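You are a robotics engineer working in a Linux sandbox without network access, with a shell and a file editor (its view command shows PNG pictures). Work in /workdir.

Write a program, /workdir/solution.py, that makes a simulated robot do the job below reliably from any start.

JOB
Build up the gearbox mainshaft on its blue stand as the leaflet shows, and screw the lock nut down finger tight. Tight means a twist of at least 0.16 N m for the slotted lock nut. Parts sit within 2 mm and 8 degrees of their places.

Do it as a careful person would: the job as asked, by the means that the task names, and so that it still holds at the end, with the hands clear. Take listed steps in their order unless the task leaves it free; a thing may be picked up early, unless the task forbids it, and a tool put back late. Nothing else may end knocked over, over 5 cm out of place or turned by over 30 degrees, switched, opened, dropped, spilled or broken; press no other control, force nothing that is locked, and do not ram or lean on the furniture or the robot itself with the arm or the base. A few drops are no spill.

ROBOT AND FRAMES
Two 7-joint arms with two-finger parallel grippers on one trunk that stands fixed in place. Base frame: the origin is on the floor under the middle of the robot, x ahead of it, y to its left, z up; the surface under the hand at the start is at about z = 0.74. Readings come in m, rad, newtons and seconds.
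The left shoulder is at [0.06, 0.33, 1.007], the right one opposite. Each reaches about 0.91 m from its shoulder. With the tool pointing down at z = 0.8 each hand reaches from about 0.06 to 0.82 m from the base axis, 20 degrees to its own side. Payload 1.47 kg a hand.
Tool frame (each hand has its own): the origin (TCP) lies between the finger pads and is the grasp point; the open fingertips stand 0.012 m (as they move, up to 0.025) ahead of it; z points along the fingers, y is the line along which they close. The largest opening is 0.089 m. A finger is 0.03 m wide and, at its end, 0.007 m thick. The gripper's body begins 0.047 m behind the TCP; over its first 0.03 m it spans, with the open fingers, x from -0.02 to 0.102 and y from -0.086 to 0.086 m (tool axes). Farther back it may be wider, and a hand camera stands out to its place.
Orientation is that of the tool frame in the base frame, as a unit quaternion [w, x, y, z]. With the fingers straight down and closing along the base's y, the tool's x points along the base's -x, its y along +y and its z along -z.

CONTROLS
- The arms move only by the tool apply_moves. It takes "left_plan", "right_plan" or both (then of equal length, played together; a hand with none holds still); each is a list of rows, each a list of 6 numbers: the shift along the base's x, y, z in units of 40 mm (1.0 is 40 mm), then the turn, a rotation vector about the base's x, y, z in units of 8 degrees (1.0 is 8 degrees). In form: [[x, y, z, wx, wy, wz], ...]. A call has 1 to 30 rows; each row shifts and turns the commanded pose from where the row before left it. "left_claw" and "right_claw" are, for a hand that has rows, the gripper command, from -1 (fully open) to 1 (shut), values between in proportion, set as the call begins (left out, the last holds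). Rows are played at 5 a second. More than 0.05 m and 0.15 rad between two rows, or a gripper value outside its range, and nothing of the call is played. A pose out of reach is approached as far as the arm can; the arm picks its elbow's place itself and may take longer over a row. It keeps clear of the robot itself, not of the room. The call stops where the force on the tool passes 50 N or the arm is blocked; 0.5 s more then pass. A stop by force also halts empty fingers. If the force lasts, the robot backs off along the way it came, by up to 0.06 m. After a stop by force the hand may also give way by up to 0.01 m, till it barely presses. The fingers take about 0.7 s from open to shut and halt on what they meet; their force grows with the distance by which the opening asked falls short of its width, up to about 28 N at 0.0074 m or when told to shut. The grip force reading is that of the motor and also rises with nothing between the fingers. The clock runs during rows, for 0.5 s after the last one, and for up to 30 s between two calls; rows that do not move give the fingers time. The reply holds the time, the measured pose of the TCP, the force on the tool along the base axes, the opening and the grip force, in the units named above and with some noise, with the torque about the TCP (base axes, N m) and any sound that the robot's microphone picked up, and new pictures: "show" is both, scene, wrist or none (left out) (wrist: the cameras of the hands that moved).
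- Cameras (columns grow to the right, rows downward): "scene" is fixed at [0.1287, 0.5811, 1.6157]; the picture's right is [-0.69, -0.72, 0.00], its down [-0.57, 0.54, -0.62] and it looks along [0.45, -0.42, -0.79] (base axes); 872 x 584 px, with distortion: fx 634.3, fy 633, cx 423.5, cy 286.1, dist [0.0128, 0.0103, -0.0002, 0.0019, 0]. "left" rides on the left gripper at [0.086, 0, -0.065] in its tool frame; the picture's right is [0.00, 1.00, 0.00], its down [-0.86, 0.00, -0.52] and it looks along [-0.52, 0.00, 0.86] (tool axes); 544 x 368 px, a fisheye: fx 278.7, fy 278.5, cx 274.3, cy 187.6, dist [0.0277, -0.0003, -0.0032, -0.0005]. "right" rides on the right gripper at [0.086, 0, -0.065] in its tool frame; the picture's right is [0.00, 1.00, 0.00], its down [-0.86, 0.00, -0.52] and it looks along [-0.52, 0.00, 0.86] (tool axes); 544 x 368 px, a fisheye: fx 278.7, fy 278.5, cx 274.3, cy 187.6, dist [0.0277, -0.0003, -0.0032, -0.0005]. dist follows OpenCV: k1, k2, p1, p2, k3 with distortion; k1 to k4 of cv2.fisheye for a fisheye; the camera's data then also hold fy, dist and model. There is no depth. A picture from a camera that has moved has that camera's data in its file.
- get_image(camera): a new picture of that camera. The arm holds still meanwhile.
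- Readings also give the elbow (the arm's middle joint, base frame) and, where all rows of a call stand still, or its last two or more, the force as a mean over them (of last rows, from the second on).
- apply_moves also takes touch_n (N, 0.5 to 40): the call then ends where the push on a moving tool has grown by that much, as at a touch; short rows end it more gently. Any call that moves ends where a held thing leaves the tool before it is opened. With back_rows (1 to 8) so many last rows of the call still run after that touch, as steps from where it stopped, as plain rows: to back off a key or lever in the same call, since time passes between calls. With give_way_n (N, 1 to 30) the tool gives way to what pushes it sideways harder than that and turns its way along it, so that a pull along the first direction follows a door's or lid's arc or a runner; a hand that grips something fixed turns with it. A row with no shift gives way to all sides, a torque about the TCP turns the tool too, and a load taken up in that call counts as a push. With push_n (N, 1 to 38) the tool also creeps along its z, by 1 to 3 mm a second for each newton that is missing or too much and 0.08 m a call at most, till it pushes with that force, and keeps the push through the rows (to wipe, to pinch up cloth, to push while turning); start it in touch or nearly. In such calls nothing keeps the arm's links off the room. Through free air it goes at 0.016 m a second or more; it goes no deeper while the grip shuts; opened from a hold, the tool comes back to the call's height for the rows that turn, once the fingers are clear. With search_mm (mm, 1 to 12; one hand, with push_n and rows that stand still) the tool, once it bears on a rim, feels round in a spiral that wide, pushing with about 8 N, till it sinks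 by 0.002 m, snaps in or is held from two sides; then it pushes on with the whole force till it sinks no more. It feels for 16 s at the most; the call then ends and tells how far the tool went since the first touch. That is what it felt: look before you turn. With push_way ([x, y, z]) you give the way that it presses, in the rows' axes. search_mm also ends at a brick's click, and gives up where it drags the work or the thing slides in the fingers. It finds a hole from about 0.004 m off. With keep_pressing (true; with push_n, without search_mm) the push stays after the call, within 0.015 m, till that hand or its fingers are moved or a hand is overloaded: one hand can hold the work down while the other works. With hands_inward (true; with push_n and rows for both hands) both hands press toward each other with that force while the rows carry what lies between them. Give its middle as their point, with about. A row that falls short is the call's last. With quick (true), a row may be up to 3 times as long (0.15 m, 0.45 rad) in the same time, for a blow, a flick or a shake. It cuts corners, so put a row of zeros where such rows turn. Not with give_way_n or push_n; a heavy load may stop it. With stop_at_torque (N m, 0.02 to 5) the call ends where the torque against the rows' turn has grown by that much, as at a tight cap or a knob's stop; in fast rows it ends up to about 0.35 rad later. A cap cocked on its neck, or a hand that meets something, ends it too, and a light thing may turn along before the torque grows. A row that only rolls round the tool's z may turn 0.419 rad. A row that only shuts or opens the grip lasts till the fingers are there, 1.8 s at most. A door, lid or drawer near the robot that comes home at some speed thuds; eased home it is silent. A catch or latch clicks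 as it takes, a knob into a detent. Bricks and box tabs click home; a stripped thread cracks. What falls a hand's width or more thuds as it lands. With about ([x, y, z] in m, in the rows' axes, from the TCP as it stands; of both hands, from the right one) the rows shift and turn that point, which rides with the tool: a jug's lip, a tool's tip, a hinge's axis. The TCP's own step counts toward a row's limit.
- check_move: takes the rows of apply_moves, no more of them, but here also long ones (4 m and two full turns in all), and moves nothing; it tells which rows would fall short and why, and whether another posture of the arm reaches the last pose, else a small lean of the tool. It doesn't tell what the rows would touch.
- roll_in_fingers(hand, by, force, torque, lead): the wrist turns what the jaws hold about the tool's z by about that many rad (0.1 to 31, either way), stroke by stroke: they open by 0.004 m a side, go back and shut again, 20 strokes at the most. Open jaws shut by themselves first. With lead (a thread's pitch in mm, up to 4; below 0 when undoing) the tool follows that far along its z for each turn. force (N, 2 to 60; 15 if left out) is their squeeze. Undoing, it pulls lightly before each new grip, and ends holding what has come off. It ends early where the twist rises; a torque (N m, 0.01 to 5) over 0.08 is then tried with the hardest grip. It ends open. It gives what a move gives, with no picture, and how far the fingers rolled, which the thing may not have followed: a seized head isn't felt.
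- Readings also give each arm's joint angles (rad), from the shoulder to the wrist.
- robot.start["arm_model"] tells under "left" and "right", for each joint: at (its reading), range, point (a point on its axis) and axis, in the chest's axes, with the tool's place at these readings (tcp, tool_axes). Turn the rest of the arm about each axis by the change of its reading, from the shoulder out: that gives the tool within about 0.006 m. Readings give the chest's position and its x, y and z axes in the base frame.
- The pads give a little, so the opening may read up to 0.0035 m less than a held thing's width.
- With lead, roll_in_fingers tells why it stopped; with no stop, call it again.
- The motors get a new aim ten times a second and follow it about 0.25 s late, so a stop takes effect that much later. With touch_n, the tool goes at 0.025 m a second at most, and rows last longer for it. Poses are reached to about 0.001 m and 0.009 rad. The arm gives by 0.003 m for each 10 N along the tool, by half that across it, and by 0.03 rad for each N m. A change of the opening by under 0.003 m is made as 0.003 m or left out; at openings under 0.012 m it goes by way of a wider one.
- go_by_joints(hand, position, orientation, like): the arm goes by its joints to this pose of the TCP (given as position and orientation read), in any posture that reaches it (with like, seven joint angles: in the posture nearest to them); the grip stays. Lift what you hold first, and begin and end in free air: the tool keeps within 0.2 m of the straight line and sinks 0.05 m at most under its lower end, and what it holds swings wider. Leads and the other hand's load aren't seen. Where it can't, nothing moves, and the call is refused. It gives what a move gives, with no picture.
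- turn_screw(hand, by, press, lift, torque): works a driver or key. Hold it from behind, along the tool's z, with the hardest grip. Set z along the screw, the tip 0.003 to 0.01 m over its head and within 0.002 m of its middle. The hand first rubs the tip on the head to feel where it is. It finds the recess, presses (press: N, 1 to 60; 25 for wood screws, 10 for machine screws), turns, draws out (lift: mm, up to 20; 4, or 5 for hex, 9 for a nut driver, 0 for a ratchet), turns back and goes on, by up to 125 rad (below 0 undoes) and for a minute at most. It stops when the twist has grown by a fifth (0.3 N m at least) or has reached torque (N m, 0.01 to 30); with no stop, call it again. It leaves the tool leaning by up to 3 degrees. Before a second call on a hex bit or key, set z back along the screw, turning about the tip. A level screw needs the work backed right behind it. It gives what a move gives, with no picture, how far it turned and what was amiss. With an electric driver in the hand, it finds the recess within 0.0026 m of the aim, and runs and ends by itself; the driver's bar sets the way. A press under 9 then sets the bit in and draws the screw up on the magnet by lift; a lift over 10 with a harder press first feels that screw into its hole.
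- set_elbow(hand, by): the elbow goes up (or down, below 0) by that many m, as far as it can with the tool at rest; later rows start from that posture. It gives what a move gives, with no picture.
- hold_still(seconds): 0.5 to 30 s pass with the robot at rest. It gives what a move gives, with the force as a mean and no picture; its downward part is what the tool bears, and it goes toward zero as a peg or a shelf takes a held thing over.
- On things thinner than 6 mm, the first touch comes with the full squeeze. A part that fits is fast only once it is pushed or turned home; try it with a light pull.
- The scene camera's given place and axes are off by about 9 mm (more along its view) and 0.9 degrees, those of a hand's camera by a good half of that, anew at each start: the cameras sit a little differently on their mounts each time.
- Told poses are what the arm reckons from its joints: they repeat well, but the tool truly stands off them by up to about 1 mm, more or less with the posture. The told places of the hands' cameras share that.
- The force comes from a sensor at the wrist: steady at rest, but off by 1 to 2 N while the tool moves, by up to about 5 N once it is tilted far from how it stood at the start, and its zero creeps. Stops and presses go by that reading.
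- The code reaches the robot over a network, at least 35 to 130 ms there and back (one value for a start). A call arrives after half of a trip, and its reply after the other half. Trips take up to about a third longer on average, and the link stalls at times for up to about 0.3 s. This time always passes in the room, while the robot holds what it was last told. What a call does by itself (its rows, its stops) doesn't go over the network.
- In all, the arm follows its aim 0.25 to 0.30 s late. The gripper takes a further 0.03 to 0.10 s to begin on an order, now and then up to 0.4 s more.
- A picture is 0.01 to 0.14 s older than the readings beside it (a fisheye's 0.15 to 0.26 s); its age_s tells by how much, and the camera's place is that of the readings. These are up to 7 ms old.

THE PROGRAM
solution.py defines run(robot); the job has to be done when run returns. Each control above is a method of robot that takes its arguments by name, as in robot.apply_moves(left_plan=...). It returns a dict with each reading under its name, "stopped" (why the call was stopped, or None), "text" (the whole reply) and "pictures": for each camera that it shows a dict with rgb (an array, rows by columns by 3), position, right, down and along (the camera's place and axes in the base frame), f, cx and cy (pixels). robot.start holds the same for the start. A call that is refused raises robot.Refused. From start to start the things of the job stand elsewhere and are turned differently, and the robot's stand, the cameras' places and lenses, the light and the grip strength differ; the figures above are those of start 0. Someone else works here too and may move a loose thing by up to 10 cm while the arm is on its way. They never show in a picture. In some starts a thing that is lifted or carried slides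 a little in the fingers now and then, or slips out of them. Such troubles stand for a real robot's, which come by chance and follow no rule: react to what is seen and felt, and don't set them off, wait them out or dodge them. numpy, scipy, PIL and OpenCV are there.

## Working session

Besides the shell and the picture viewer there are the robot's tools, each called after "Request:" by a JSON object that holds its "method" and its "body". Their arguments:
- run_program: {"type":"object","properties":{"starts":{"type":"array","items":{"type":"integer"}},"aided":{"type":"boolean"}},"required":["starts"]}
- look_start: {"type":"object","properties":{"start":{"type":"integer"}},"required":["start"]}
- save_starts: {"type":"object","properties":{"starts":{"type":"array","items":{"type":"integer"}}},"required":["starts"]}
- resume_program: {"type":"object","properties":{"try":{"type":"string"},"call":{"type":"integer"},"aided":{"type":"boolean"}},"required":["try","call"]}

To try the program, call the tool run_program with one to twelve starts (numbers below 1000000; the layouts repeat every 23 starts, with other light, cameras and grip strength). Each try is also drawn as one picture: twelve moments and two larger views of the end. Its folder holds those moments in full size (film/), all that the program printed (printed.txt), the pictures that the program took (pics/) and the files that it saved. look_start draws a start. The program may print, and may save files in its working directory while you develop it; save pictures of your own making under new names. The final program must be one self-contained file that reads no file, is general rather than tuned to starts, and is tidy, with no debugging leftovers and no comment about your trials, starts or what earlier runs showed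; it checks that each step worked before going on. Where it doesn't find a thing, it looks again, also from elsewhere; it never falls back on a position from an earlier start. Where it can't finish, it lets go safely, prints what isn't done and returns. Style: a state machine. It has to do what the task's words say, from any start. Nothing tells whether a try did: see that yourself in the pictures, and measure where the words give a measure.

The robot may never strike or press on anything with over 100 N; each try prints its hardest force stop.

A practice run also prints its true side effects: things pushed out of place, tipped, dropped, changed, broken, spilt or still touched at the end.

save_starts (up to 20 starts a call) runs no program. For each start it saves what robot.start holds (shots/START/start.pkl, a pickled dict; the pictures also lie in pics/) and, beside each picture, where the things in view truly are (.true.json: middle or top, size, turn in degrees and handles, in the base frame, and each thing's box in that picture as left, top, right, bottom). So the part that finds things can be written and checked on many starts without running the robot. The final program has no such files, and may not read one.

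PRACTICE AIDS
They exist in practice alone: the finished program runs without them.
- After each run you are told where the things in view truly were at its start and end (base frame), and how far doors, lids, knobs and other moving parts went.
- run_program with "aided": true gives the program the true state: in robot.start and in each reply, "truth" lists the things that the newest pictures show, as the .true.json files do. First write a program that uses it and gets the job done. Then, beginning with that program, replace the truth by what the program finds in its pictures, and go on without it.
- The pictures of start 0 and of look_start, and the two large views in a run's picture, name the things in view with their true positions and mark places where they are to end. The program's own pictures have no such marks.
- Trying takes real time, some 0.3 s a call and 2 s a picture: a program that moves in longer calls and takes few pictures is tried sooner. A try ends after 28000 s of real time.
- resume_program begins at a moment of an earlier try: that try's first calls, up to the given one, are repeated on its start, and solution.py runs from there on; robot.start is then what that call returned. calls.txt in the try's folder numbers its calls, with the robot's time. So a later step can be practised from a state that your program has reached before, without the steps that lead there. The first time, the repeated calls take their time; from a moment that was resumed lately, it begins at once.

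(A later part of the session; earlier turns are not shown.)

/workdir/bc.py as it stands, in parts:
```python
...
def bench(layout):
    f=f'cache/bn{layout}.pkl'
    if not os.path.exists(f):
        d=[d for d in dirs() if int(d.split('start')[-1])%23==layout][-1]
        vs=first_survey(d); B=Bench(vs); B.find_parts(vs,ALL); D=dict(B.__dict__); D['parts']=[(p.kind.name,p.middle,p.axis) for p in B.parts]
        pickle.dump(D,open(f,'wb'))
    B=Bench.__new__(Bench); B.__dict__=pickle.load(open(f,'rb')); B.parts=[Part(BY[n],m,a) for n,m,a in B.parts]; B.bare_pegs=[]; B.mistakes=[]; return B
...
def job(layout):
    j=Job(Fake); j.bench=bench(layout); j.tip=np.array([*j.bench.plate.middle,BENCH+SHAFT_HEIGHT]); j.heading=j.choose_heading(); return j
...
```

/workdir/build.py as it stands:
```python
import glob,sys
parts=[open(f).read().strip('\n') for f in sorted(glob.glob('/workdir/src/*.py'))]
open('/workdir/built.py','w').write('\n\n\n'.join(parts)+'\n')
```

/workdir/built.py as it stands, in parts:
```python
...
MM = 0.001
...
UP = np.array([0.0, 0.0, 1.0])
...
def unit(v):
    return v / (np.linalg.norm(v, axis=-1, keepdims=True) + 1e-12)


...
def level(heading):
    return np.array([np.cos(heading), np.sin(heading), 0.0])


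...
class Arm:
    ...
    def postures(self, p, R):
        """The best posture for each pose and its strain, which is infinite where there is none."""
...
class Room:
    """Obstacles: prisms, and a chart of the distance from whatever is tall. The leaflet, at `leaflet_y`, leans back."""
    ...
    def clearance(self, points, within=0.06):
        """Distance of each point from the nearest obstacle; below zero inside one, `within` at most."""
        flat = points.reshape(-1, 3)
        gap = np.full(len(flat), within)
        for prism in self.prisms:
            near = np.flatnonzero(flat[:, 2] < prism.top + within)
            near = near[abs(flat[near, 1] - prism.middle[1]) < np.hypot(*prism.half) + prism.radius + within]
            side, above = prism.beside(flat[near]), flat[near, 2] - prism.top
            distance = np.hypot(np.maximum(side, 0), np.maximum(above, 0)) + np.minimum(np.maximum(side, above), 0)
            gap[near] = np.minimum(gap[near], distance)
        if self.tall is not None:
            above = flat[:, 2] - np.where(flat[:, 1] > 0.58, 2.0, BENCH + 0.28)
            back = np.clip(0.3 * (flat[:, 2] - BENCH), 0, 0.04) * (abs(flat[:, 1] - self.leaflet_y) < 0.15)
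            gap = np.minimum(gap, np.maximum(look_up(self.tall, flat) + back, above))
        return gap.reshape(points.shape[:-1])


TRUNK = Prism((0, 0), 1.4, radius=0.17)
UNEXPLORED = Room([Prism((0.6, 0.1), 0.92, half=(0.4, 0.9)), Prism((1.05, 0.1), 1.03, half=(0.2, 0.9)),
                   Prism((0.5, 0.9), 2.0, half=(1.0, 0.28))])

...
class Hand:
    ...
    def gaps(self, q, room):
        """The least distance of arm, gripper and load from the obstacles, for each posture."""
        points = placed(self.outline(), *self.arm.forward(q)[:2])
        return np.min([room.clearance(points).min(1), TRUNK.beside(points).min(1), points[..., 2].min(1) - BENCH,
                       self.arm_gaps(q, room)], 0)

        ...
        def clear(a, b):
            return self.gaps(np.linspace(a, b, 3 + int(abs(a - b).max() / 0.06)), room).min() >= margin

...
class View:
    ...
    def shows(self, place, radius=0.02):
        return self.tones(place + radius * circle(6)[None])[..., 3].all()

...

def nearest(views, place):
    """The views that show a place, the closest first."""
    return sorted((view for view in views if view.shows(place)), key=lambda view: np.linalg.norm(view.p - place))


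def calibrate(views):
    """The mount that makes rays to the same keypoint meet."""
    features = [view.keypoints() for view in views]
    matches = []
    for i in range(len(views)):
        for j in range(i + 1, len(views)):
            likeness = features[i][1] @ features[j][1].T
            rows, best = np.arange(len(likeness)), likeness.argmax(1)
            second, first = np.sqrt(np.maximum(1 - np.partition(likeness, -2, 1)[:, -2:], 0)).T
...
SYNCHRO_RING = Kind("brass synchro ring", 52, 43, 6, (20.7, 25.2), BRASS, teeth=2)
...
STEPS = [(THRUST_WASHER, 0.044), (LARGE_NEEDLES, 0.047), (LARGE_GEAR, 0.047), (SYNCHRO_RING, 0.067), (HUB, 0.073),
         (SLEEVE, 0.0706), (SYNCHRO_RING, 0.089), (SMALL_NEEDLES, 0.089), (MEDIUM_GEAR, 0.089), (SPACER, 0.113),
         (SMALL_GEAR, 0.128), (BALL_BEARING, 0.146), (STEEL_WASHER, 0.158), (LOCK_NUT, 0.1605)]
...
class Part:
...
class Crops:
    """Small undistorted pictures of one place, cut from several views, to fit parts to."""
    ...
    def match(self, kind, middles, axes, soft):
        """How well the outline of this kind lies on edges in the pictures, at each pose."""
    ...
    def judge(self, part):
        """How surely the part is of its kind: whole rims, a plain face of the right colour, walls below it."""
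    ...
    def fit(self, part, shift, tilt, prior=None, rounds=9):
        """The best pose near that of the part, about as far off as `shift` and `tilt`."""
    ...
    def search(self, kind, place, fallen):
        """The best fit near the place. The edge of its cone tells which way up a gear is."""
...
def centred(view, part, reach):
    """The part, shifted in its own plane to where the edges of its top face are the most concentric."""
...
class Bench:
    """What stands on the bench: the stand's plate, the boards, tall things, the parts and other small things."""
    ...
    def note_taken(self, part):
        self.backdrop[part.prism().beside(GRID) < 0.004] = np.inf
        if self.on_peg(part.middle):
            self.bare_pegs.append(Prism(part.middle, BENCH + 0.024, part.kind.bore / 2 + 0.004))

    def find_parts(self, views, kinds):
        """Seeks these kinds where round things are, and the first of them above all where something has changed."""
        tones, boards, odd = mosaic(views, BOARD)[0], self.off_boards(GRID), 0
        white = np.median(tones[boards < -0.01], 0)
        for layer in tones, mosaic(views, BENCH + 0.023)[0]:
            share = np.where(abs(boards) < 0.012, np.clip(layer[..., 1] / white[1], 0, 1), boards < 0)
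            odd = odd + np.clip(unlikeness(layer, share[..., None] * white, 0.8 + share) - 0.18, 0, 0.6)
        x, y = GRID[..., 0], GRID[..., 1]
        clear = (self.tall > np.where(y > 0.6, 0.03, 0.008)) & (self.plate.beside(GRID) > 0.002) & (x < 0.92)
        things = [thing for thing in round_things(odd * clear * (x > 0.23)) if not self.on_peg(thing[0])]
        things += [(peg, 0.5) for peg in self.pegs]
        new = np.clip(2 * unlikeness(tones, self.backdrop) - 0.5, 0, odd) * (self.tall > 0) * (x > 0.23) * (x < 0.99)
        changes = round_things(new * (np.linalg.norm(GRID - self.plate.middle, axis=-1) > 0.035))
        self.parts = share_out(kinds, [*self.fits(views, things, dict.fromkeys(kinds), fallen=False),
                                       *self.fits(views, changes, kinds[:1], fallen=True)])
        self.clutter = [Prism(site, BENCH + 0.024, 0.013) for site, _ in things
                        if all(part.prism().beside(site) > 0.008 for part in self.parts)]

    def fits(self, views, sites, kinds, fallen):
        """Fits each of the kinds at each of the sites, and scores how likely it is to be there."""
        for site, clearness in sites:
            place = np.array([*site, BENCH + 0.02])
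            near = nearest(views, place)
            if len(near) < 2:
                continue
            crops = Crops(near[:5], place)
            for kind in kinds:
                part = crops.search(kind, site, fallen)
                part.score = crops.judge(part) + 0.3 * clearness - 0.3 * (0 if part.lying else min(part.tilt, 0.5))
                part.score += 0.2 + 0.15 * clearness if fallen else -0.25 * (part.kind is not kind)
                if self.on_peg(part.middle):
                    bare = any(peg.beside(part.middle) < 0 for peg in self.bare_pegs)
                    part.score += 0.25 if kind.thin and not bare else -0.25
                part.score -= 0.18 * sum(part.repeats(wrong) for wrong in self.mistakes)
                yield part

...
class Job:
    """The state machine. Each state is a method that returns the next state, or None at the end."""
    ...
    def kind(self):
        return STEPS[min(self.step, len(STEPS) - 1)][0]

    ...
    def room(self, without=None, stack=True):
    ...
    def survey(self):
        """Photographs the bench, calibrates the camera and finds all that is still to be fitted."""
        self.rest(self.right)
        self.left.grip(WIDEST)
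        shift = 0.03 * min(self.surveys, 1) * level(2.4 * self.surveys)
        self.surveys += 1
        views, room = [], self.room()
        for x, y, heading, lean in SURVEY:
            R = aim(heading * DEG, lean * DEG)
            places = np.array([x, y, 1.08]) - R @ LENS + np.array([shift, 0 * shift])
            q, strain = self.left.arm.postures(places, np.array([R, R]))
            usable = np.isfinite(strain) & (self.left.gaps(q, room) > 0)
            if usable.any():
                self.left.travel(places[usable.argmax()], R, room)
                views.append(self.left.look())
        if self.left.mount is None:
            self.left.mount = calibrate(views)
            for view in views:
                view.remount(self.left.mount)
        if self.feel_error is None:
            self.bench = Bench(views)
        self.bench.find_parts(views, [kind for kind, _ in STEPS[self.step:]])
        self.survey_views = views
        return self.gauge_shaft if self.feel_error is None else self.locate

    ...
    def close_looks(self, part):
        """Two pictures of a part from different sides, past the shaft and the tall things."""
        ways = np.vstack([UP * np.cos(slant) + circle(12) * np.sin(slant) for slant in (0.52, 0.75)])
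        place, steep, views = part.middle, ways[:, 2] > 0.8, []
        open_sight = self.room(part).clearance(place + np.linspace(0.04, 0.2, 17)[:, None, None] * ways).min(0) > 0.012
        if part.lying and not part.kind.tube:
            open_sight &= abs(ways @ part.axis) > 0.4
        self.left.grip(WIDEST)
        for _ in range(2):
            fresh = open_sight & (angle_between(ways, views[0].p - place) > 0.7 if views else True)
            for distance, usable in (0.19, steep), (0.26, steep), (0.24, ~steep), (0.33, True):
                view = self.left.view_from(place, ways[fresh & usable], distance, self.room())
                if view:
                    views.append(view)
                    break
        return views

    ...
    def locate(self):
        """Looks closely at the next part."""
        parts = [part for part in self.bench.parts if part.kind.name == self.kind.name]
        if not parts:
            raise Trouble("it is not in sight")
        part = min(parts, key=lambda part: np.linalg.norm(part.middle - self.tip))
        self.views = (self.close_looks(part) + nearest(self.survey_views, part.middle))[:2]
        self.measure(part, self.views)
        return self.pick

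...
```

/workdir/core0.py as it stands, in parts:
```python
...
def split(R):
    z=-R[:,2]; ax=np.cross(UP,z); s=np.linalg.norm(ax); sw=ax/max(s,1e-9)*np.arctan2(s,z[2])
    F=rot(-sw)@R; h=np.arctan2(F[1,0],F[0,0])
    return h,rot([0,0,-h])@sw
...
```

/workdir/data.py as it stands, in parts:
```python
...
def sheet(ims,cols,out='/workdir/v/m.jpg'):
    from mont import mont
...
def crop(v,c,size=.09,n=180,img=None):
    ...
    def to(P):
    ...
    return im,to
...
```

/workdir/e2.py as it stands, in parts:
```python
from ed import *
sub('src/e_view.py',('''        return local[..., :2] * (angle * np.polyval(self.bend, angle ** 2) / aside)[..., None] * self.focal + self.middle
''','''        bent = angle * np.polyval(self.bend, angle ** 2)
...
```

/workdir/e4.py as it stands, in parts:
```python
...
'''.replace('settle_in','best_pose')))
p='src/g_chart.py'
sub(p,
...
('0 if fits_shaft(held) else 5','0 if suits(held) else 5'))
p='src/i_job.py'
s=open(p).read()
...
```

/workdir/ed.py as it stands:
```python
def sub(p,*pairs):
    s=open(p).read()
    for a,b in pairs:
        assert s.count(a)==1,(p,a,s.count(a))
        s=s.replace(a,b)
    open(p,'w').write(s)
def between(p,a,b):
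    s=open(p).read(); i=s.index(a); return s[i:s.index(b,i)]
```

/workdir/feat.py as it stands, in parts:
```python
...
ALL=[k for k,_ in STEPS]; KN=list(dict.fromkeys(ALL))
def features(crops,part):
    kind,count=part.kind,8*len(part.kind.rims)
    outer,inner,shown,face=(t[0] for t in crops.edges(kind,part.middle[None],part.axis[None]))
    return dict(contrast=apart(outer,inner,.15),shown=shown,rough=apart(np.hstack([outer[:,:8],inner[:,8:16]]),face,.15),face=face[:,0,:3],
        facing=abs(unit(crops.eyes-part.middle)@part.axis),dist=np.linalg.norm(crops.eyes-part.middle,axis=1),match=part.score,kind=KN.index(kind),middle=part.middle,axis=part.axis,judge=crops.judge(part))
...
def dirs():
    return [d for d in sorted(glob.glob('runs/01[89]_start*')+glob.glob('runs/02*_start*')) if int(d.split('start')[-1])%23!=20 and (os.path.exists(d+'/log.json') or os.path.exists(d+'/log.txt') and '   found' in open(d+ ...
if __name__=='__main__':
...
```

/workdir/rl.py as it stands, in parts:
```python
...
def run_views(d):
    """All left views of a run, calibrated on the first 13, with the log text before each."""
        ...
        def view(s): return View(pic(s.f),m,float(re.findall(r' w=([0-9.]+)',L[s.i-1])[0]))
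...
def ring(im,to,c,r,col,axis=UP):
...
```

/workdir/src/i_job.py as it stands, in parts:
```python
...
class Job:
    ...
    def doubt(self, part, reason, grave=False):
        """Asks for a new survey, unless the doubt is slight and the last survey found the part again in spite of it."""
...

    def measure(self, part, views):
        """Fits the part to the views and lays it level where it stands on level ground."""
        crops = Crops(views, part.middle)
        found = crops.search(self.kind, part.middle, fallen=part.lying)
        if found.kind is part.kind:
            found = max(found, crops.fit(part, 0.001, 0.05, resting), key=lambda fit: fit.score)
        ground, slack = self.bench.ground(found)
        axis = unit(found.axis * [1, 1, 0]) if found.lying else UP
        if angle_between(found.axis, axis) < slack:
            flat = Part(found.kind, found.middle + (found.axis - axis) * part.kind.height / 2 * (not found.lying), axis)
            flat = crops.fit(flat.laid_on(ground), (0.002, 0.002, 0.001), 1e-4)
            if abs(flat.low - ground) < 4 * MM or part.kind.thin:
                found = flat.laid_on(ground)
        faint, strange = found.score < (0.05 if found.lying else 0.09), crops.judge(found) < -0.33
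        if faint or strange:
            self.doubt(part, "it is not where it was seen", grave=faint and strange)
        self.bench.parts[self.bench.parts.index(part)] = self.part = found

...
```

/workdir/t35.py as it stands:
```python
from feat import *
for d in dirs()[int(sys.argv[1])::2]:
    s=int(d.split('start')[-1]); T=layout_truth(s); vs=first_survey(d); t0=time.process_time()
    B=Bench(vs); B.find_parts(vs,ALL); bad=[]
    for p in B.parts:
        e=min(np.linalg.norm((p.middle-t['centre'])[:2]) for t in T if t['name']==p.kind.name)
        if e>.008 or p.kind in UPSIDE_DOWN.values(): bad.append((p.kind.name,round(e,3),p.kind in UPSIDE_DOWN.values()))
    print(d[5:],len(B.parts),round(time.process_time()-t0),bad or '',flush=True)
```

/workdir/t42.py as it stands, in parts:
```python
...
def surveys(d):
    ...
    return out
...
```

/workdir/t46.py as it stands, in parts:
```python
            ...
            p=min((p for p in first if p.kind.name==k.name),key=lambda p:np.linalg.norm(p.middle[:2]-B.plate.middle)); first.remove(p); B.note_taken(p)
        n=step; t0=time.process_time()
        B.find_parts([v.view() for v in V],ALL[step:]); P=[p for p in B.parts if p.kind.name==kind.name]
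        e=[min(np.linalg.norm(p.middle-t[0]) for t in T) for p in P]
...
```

```bash
cd /workdir; cat > t51.py <<'EOF'
from t42 import *
ims=[]
for d,name,k in (('runs/033_start126','brass synchro ring',0),('runs/033_start123','ball bearing',0)):
    S=surveys(d); vs=[v.view() for v in S[0][1]]; B=Bench(vs); B.find_parts(vs,ALL); first=list(B.parts)
    step,V,tr,found=[s for s in S[1:] if STEPS[s[0]][0].name==name][k]; vs=[v.view() for v in V]
    for kk in ALL[:step]:
        p=min((p for p in first if p.kind.name==kk.name),key=lambda p:np.linalg.norm(p.middle[:2]-B.plate.middle)); first.remove(p); B.note_taken(p)
    rt=built.round_things; got=[]
    built.round_things=lambda o:(got.append((o,rt(o))),got[-1][1])[1]
    B.find_parts(vs,ALL[step:]); built.round_things=rt; print(step,tr,found[0])
    c=np.array(eval(tr.split('truly')[1])[-1][0]); print([(s,round(float(v),2)) for o,g in got for s,v in g if np.linalg.norm(s-c[:2])<.05],len(got[1][1]))
    p=B.parts[0]; print(p.middle,p.score); ims+=[crop(v,p.middle,.12,180)[0] for v in (nearest(vs,p.middle)*3)[:2]]
    ims+=[crop(v,c,.12,180)[0] for v in (nearest(vs,c)*3)[:3]]; i,j=((c[:2]-CORNER)/CELL).astype(int)
    ims+=[cv2.resize(np.uint8(np.dstack([o[i-30:i+30,j-30:j+30]]*3)*200),(180,180)) for o,_ in got]
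    crops=Crops(nearest(vs,c)[:5],c); f=crops.search(ALL[step],c,False); print(f.middle,f.score,crops.judge(f))
sheet(ims,7)
EOF
python3 t51.py; grep -E '^(==|!!|\*\*|   truly|   measure)' runs/033_start126/log.txt | grep -A22 'locate step 6' | cut -c1-140 | head -24
```

```text
6    truly [([0.64, 0.077, 0.81], 0, 157.0), ([0.756, -0.165, 0.761], 0, -90.0)]    found brass synchro ring [ 0.7569 -0.1653  0.759 ] 2 -0.01 
[(array([ 0.754, -0.164]), 0.66), (array([ 0.748, -0.144]), 0.48)] 7
[ 0.757 -0.166  0.758] 0.17856590926286606
[ 0.757 -0.165  0.759] 0.24470324633636237 -0.22057137088594686
11    truly [([0.427, 0.278, 0.746], 0, 6.0)]    found ball bearing [0.427  0.2776 0.745 ] 0 0.44 
[(array([0.428, 0.278]), 0.7)] 15
[0.916 0.472 0.764] 0.23195543547682462
[0.427 0.278 0.745] 0.33461878242633897 -0.07677053257744543
== locate step 6 brass synchro ring attempts 0 t=1058 cpu=209 real=1579
!! measure: it is not where it was seen
!! locate: it is not where it was seen
== recover step 6 brass synchro ring attempts 1 t=1065 cpu=209 real=1584
== survey step 6 brass synchro ring attempts 1 t=1067 cpu=209 real=1585
   truly [([0.64, 0.077, 0.81], 0, 157.0), ([0.756, -0.165, 0.761], 0, -90.0)]
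== locate step 6 brass synchro ring attempts 1 t=1117 cpu=226 real=1661
   measure brass synchro ring at [ 0.7526 -0.1636  0.761 ] tilt 0.0 score 0.10 | err [-3.4  1.4  0. ] true tilt 0 yaw -90.0
== pick step 6 brass synchro ring attempts 1 t=1136 cpu=227 real=1673
!! measure: it is not where it was seen
!! pick: it is not where it was seen
== recover step 6 brass synchro ring attempts 2 t=1145 cpu=227 real=1680
== survey step 6 brass synchro ring attempts 2 t=1146 cpu=227 real=1680
   truly [([0.64, 0.077, 0.81], 0, 157.0), ([0.756, -0.165, 0.761], 0, -90.0)]
== locate step 6 brass synchro ring attempts 2 t=1190 cpu=239 real=1729
   measure brass synchro ring at [ 0.753  -0.1641  0.761 ] tilt 0.0 score 0.13 | err [-3.   0.9  0. ] true tilt 0 yaw -90.0
== pick step 6 brass synchro ring attempts 2 t=1204 cpu=239 real=1738
   measure brass synchro ring at [ 0.7537 -0.1645  0.761 ] tilt 0.0 score 0.10 | err [-2.3  0.5  0. ] true tilt 0 yaw -90.0
** inject drop brass synchro ring
** dropping at [0.762  0.033  0.9073]
== recover step 6 brass synchro ring attempts 3 t=1229 cpu=240 real=1762
== survey step 6 brass synchro ring attempts 3 t=1230 cpu=240 real=1763
   truly [([0.64, 0.077, 0.81], 0, 157.0), ([0.744, 0.056, 0.743], 0, -98.0)]
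== locate step 6 brass synchro ring attempts 3 t=1278 cpu=256 real=1821
```

View /workdir/v/m.jpg

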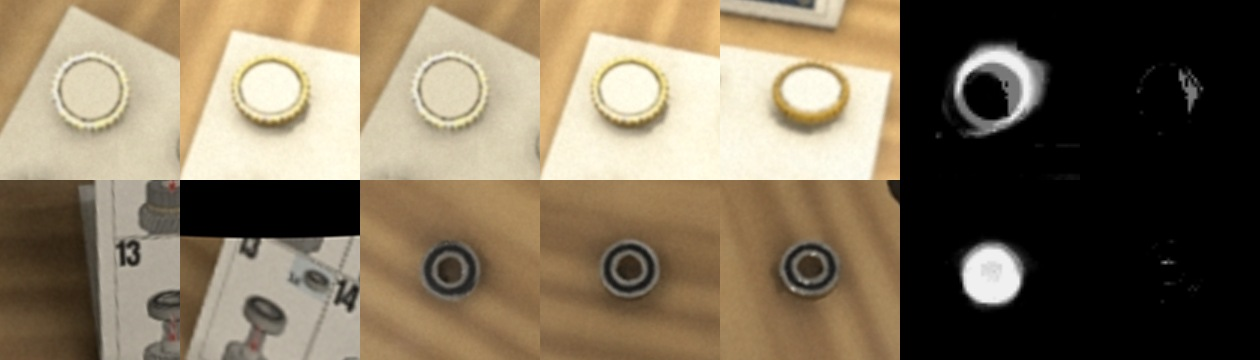

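```bash
cd /workdir; cat > e5.py <<'EOF'
from ed import *
sub('src/c_room.py',('''        return gap.reshape(points.shape[:-1])
''','''        return gap.reshape(points.shape[:-1])

    def sight(self, place, ways):
        """How far from all obstacles a line of sight passes that leaves the place in each of these ways."""
        return self.clearance(place + np.multiply.outer(np.linspace(0.04, 0.2, 17), ways)).min(0)
'''))
sub('src/e_view.py',(between('src/e_view.py','def nearest','def calibrate'),'''def nearest(views, place, room):
    """The views that show a place with nothing in the way, the closest first."""
    views = [view for view in views if view.shows(place) and room.sight(place, unit(view.p - place)) > 0]
    return sorted(views, key=lambda view: np.linalg.norm(view.p - place))


'''))
sub('src/g_chart.py',('def find_parts(self, views, kinds):','def find_parts(self, views, kinds, room):'),
('self.fits(views, things,','self.fits(views, room, things,'),('self.fits(views, changes,','self.fits(views, room, changes,'),
('def fits(self, views, sites,','def fits(self, views, room, sites,'),('nearest(views, place)','nearest(views, place, room)'))
sub('src/i_job.py',('''        self.bench.find_parts(views, [kind for kind, _ in STEPS[self.step:]])
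''','''        self.bench.parts.clear()
        self.bench.find_parts(views, [kind for kind, _ in STEPS[self.step:]], self.room())
'''),('self.room(part).clearance(place + np.linspace(0.04, 0.2, 17)[:, None, None] * ways).min(0) > 0.012','self.room(part).sight(place, ways) > 0.012'),
('nearest(self.survey_views, part.middle))','nearest(self.survey_views, part.middle, self.room(part)))'))
sub('bc.py',("B.find_parts(vs,ALL);","find(B,vs,0);"))
sub('t35.py',("B.find_parts(vs,ALL);","find(B,vs,0);"))
sub('t46.py',("B.find_parts(vs,ALL);","find(B,vs,0);"),("B.find_parts([v.view() for v in V],ALL[step:]);","find(B,[v.view() for v in V],step);"))
sub('feat.py',("def features(","""def find(B,vs,step):
    j=Job.__new__(Job); j.bench,j.tip,j.step,j.threaded=B,None,step,False; B.parts.clear(); B.find_parts(vs,ALL[step:],j.room())
def near(vs,c): return nearest(vs,c,Room([]))
def features("""))
EOF
PYTHONPATH=. python3 e5.py; python3 build.py; awk 'length>120' built.py
cat > t52.py <<'EOF'
from t42 import *
V,L=run_views('runs/033_start126'); ims=[]; c=np.array([.756,-.165,.761])
for v in V:
    if v.state.startswith(('== locate step 6','== pick step 6')) and int(v.state.split('attempts')[1].split()[0])<3:
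        w=v.view(); im,to=crop(w,c,.09,200); cr=Crops([w],c); p=cr.fit(Part(SYNCHRO_RING,c,UP),(.003,.003,1e-5),1e-4); t=Part(SYNCHRO_RING,c,UP)
        print(v.state[:40],(p.middle-c)*1e3,round(p.score,2),'true',cr.match(SYNCHRO_RING,c[None],UP[None],False),round(cr.judge(t),2),round(np.linalg.norm(w.p-c),2),(centred(w,t,2*MM).middle-c)*1e3)
        ring(im,to,c+.003*UP,.026,(255,0,0)); ims.append(im)
sheet(ims,6)
EOF
python3 t52.py
```

```text
== locate step 6 brass synchro ring atte [-3.283  1.204  0.01 ] 0.33 true [0.195] -0.44 0.18 [-3.411  1.349  0.   ]
== locate step 6 brass synchro ring atte [-3.353  1.175  0.011] 0.33 true [0.191] -0.45 0.18 [-3.565  1.124  0.   ]
== pick step 6 brass synchro ring attemp [-2.615  1.038 -0.015] 0.01 true [0.058] -0.55 0.18 [ 0.431 -0.889 -0.   ]
== locate step 6 brass synchro ring atte [-3.325  1.174  0.02 ] 0.32 true [0.197] -0.45 0.19 [-2.397  0.614  0.   ]
== pick step 6 brass synchro ring attemp [-2.034  0.916  0.01 ] 0.01 true [0.046] -0.58 0.18 [ 0.408 -0.905 -0.   ]
```

View /workdir/v/m.jpg

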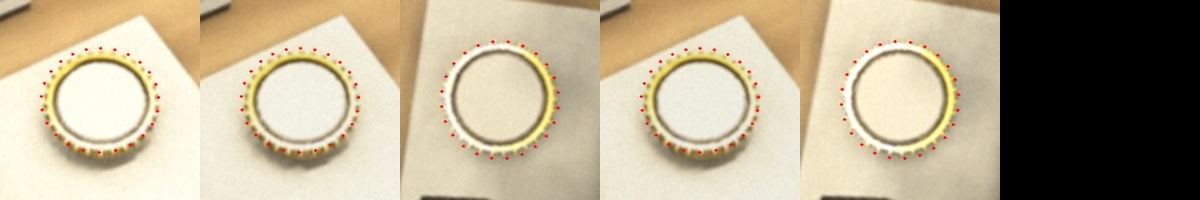

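```bash
cd /workdir; cat > e5.py <<'EOF'
from ed import *
sub('src/i_job.py',('''        faint, strange = found.score < (0.05 if found.lying else 0.09), crops.judge(found) < -0.33
        if faint or strange:
            self.doubt(part, "it is not where it was seen", grave=faint and strange)
''','''        if found.score < 0.05 or crops.judge(found) < -0.33:
            self.doubt(part, "it is not where it was seen", grave=found.score < 0.05)
'''))
sub('t46.py',("n=step; t0","n=step; [B.note_taken(p) for p in first if p.kind.name==kind.name and 'ring' not in kind.name[-5:]]; t0"))
EOF
PYTHONPATH=. python3 e5.py; python3 build.py; sed -i "s/glob.glob('runs\/02\*_start\*'))/glob.glob('runs\/02*_start*')+glob.glob('runs\/033_start*'))/" feat.py; sed -i "s/'ring' not in kind.name\[-5:\]/'synchro' not in kind.name/" t46.py; (python3 t35.py 0 > o1.txt 2>&1; python3 t46.py 0 '033*' > o3.txt 2>&1) & (python3 t35.py 1 > o2.txt 2>&1; python3 t46.py 1 '033*' > o4.txt 2>&1); wait
```

```text
Still running in the background as job /tmp/bash_jobs.1000/2cca870e96b3 (pid 11461).
```

```bash
cd /workdir; cat o1.txt o2.txt | wc -l; cat o1.txt o2.txt | grep -vE ' 14 [0-9]+ $'; cat o3.txt o4.txt | grep -v '^0.._start[0-9]* [0-9]*$' | cut -c1-200
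```

```text
87
033_start119 medium gear [([0.656, 0.464, 0.752], 0, 25.0)] [(310, 19, 0.53, True)] BAD 9
033_start119 medium gear [([0.656, 0.464, 0.752], 0, 25.0)] [(406, 2, 0.8, False)] BAD 12
033_start125 large gear [([0.944, 0.445, 0.753], 0, 82.0)] [(839, 107, -0.07, False)] BAD 19
033_start125 large gear [([0.946, 0.445, 0.753], 0, 82.0)] [(897, 111, 0.1, False)] BAD 17
033_start116 grooved sleeve [([0.432, 0.136, 0.77], 90, 136.0)] [(1, 90, 0.05, False)]  11
033_start116 grooved sleeve [([0.432, 0.136, 0.77], 90, 136.0)] [(1, 91, 0.07, False)]  12
033_start118 large gear [([0.4, 0.136, 0.772], 90, -165.0)] [(1, 89, 0.06, False)]  17
033_start118 large gear [([0.4, 0.136, 0.772], 90, -165.0)] [(1, 89, 0.1, False)]  17
033_start118 medium gear [([0.446, 0.159, 0.769], 90, 15.0)] [(3, 95, -0.03, True)]  10
033_start118 medium gear [([0.446, 0.159, 0.769], 90, 15.0)] [(9, 108, 0.07, True)] BAD 10
033_start118 medium gear [([0.433, 0.168, 0.769], 90, 176.0)] [(1, 90, 0.09, True)]  9
033_start118 medium gear [([0.433, 0.168, 0.769], 90, 176.0)] [(4, 93, -0.03, True)]  9
033_start120 bronze thrust washer [([0.66, -0.168, 0.759], 0, -90.0)] [(1, 5, 0.02, False)]  18
033_start122 large gear [([0.751, 0.719, 0.772], 90, -125.0)] [(505, 82, -0.37, False)] BAD 21
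033_start126 bronze thrust washer [([0.673, -0.165, 0.759], 0, -90.0)] [(2, 4, 0.04, False)]  19
033_start126 bronze thrust washer [([0.54, 0.028, 0.741], 180, -28.0)] [(1, 2, 0.1, False)]  22
033_start126 large needle bearing [([0.565, 0.076, 0.756], 90, -96.0)] [(204, 93, 0.43, False)] BAD 18
033_start126 large needle bearing [([0.565, 0.076, 0.756], 90, -96.0)] [(204, 94, 0.42, False)] BAD 19
033_start126 brass synchro ring [([0.64, 0.077, 0.81], 0, 157.0), ([0.744, 0.056, 0.743], 0, -98.0)] [(539, 30, -0.11, False)] BAD 13
033_start126 brass synchro ring [([0.64, 0.077, 0.81], 0, 157.0), ([0.744, 0.056, 0.743], 0, -98.0)] [(1, 3, 0.09, False)]  12
033_start126 black spacer [([0.531, 0.09, 0.747], 0, -113.0)] [(52, 1, 0.48, False)] BAD 6
```

```bash
cd /workdir; cat > t51.py <<'EOF'
from t42 import *
ims=[]
for d,name,k in (('runs/033_start125','large gear',0),('runs/033_start125','large gear',5),('runs/033_start126','brass synchro ring',2)):
    S=surveys(d); vs=[v.view() for v in S[0][1]]; B=Bench(vs); find(B,vs,0); first=list(B.parts)
    step,V,tr,found=[s for s in S[1:] if STEPS[s[0]][0].name==name][k]; vs=[v.view() for v in V]
    for kk in ALL[:step+1]:
        p=min((p for p in first if p.kind.name==kk.name),key=lambda p:np.linalg.norm(p.middle[:2]-B.plate.middle)); first.remove(p); B.note_taken(p)
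    rt=built.round_things; got=[]
    built.round_things=lambda o:(got.append((o,rt(o))),got[-1][1])[1]
    find(B,vs,step); built.round_things=rt; print(step,tr,found[0])
    c=np.array(eval(tr.split('truly')[1])[-1][0]); print([(s,round(float(v),2)) for o,g in got for s,v in g if np.linalg.norm(s-c[:2])<.05],len(got[1][1]))
    room=Room([],B.tall,B.plate.middle[1]); print([(v.p,round(float(room.sight(c,unit(v.p-c))),3)) for v in near(vs,c)][:4])
    p=B.parts[0]; print(p.middle,p.score); ims+=[crop(v,p.middle,.12,180)[0] for v in (near(vs,p.middle)*3)[:2]]
    ims+=[crop(v,c,.12,180)[0] for v in (near(vs,c)*3)[:3]]; i,j=((c[:2]-CORNER)/CELL).astype(int)
    ims+=[cv2.resize(np.uint8(np.dstack([o[i-30:i+30,j-30:j+30]]*3)*200),(180,180)) for o,_ in got]
    crops=Crops(near(vs,c)[:5],c); f=crops.search(ALL[step],c,False); print(f.middle,f.score,crops.judge(f))
sheet(ims,7)
EOF
python3 t51.py
```

```text
2    truly [([0.944, 0.445, 0.753], 0, 82.0)]    found large gear [ 0.5281 -0.4609  0.7768] 35 -0.46 
[(array([0.906, 0.428]), 0.7), (array([0.94 , 0.444]), 0.7)] 7
[(array([0.665, 0.474, 1.073]), 0.04), (array([0.668, 0.213, 1.076]), -0.03)]
[ 0.751 -0.371  0.782] -0.06527333358160092
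[0.943 0.446 0.754] 0.21480508203573162 -0.14431279779992232
2    truly [([0.946, 0.445, 0.753], 0, 82.0)]    found large gear [ 0.7484 -0.4052  0.7819] 109 -0.15 
[(array([0.906, 0.428]), 0.7), (array([0.94 , 0.442]), 0.7)] 9
[(array([0.648, 0.478, 1.074]), 0.04), (array([0.652, 0.217, 1.076]), -0.027)]
[ 0.754 -0.431  0.774] 0.09836959535282791
[0.944 0.446 0.754] 0.21198480051892124 -0.1284950789321346
6    truly [([0.64, 0.077, 0.81], 0, 157.0), ([0.744, 0.056, 0.743], 0, -98.0)]    found brass synchro ring [ 0.5508 -0.4508  0.7548] 30 -0.12 
[] 6
[(array([0.695, 0.06 , 1.081]), 0.06), (array([0.599, 0.131, 1.083]), 0.06), (array([0.755, 0.318, 1.08 ]), 0.06), (array([0.524, 0.31 , 1.081]), 0.06)]
[ 0.549 -0.451  0.755] -0.11294149656311313
[0.744 0.055 0.743] 0.1946763463761154 -0.2456156439538006
```

View /workdir/v/m.jpg

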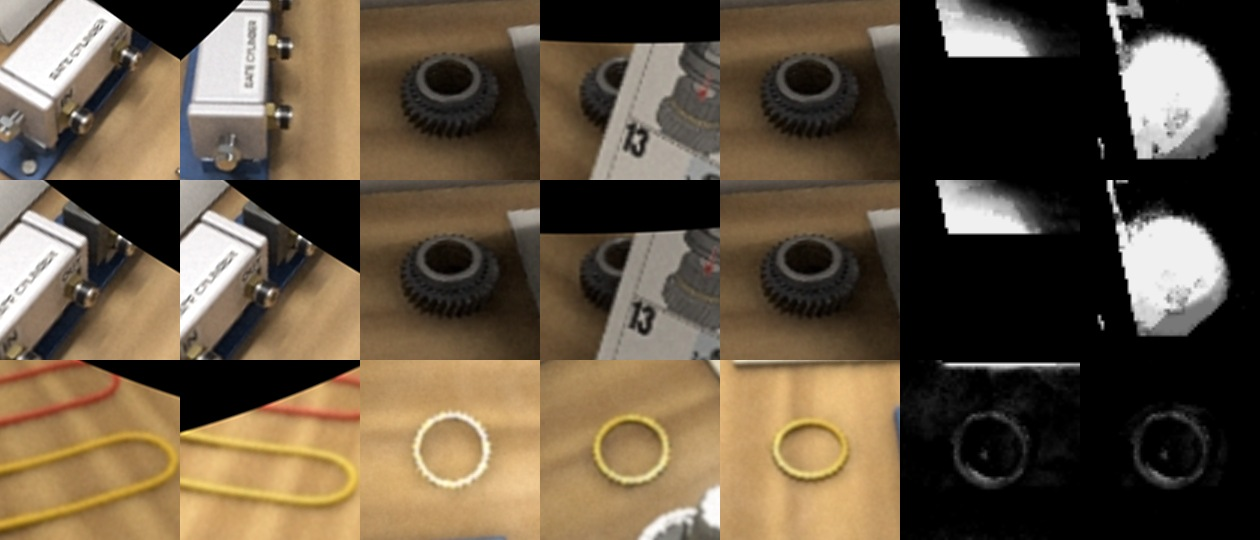

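```bash
cd /workdir; cat > t53.py <<'EOF'
from bc import *
j=job(10); h=j.left
for x,y,hd,ln in ((.78,.5,20,25),(.8,.48,0,20),(.8,.5,0,25),(.8,.48,15,20),(.78,.3,0,10),(.66,.24,40,45)):
    R=aim(hd*DEG,ln*DEG); out=[]
    for sh in (0*UP,*(.03*level(2.4*k) for k in range(1,5))):
        p=np.array([x,y,1.08])-R@LENS+sh; q,s=h.arm.postures(p,R); out+=[round(float(s[0]),2),round(float(h.gaps(q,UNEXPLORED)[0]),3)]
    print(x,y,hd,ln,p,out,[ (R.T@(np.array(c)-[x,y,1.08])@LENS_AXES).round(2) for c in ((.95,.45,.75),(.92,.58,.75))])
EOF
python3 t53.py
```

```text
0.78 0.5 20 25 [0.703 0.478 0.985] [0.0, 0.048, 0.0, 0.043, 0.0, 0.048, 0.0, 0.039, 0.0, 0.048] [array([ 0.11, -0.18,  0.31]), array([-0.03, -0.19,  0.31])]
0.8 0.48 0 20 [0.712 0.475 0.99 ] [0.0, 0.052, 0.0, 0.032, 0.0, 0.053, 0.0, 0.028, 0.0, 0.053] [array([ 0.03, -0.21,  0.29]), array([-0.1 , -0.18,  0.3 ])]
0.8 0.5 0 25 [0.72  0.495 0.985] [0.0, 0.032, 0.0, 0.012, 0.0, 0.048, 0.0, 0.008, 0.0, 0.037] [array([ 0.05, -0.18,  0.31]), array([-0.08, -0.15,  0.32])]
0.8 0.48 15 20 [0.714 0.46  0.99 ] [0.0, 0.053, 0.0, 0.053, 0.0, 0.053, 0.0, 0.05, 0.0, 0.053] [array([ 0.07, -0.2 ,  0.3 ]), array([-0.07, -0.2 ,  0.3 ])]
0.78 0.3 0 10 [0.677 0.295 1.001] [0.0, 0.06, 0.0, 0.06, 0.0, 0.06, 0.0, 0.058, 0.0, 0.06] [array([-0.15, -0.28,  0.25]), array([-0.28, -0.25,  0.26])]
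0.66 0.24 40 45 [0.619 0.225 0.973] [0.0, 0.034, 0.0, 0.034, 0.0, 0.034, 0.0, 0.034, 0.0, 0.034] [array([ 0.03, -0.27,  0.41]), array([-0.09, -0.33,  0.42])]
```

```bash
cd /workdir; ls; wc -l src/*.py; cat plans.json | head -c 600; cat build.py
```

```text
__pycache__
bc.py
build.py
built.py
cache
cal0.py
cam.py
col1.py
core0.py
data.py
dev.py
e1.py
e2.py
e3.py
e4.py
e5.py
ed.py
ev.py
exp0.py
exp1.py
exp2.py
exp3.py
feat.py
kin0.py
lay.py
lg.sh
lib0.py
mkplan.py
mont.py
o1.txt
o2.txt
o3.txt
o4.txt
pics
plans.json
rl.py
runs
sh.py
shots
solution.py
src
src_bak1
start0
stub.py
t1.py
t10.py
t11.py
t12.py
t13.py
t14.py
t15.py
t16.py
t17.py
t18.py
t19.py
t2.py
t20.py
t21.py
t22.py
t23.py
t24.py
t25.py
t26.py
t27.py
t28.py
t29.py
t3.py
t30.py
t31.py
t32.py
t33.py
t34.py
t35.py
t36.py
t37.py
t38.py
t39.py
t4.py
t40.py
t41.py
t42.py
t43.py
t44.py
t45.py
t46.py
t47.py
t48.py
t49.py
t5.py
t50.py
t51.py
t52.py
t53.py
t6.py
t7.py
t8.py
t9.py
tr.py
v
v1.py
   90 src/a_basics.py
   71 src/b_arm.py
   90 src/c_room.py
  155 src/d_hand.py
  108 src/e_view.py
  277 src/f_fit.py
  148 src/g_chart.py
  126 src/h_grasp.py
  551 src/i_job.py
 1616 total
{"stop": {}, "0.3643,0.1440,1.1807,0.3640,-0.1459,1.1906": {"0": ["plate"], "3": ["plate"], "7": ["plate"], "11": ["plate"], "12": ["plate"]}, "0.3808,0.0932,1.1705,0.3409,-0.1930,1.1828": {"5": ["rim"], "13": ["invert"]}, "0.3715,0.1254,1.1268,0.3609,-0.1512,1.1502": {"1": ["plate"], "6": ["plate"], "9": ["plate"], "13": ["plate"]}, "0.3762,0.1086,1.1174,0.3483,-0.1788,1.1006": {"2": ["rim"], "8": ["rim"], "10": ["plate"], "13": ["rim"]}, "0.3727,0.1192,1.1777,0.4137,-0.2636,1.1620": {"0": ["drop"], "2": ["drop"], "5": ["drop"], "8": ["drop"], "13": ["drop"]}, "0.3795,0.0963,1.1751,0.3203,-0.import glob,sys
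parts=[open(f).read().strip('\n') for f in sorted(glob.glob('/workdir/src/*.py'))]
open('/workdir/built.py','w').write('\n\n\n'.join(parts)+'\n')
```

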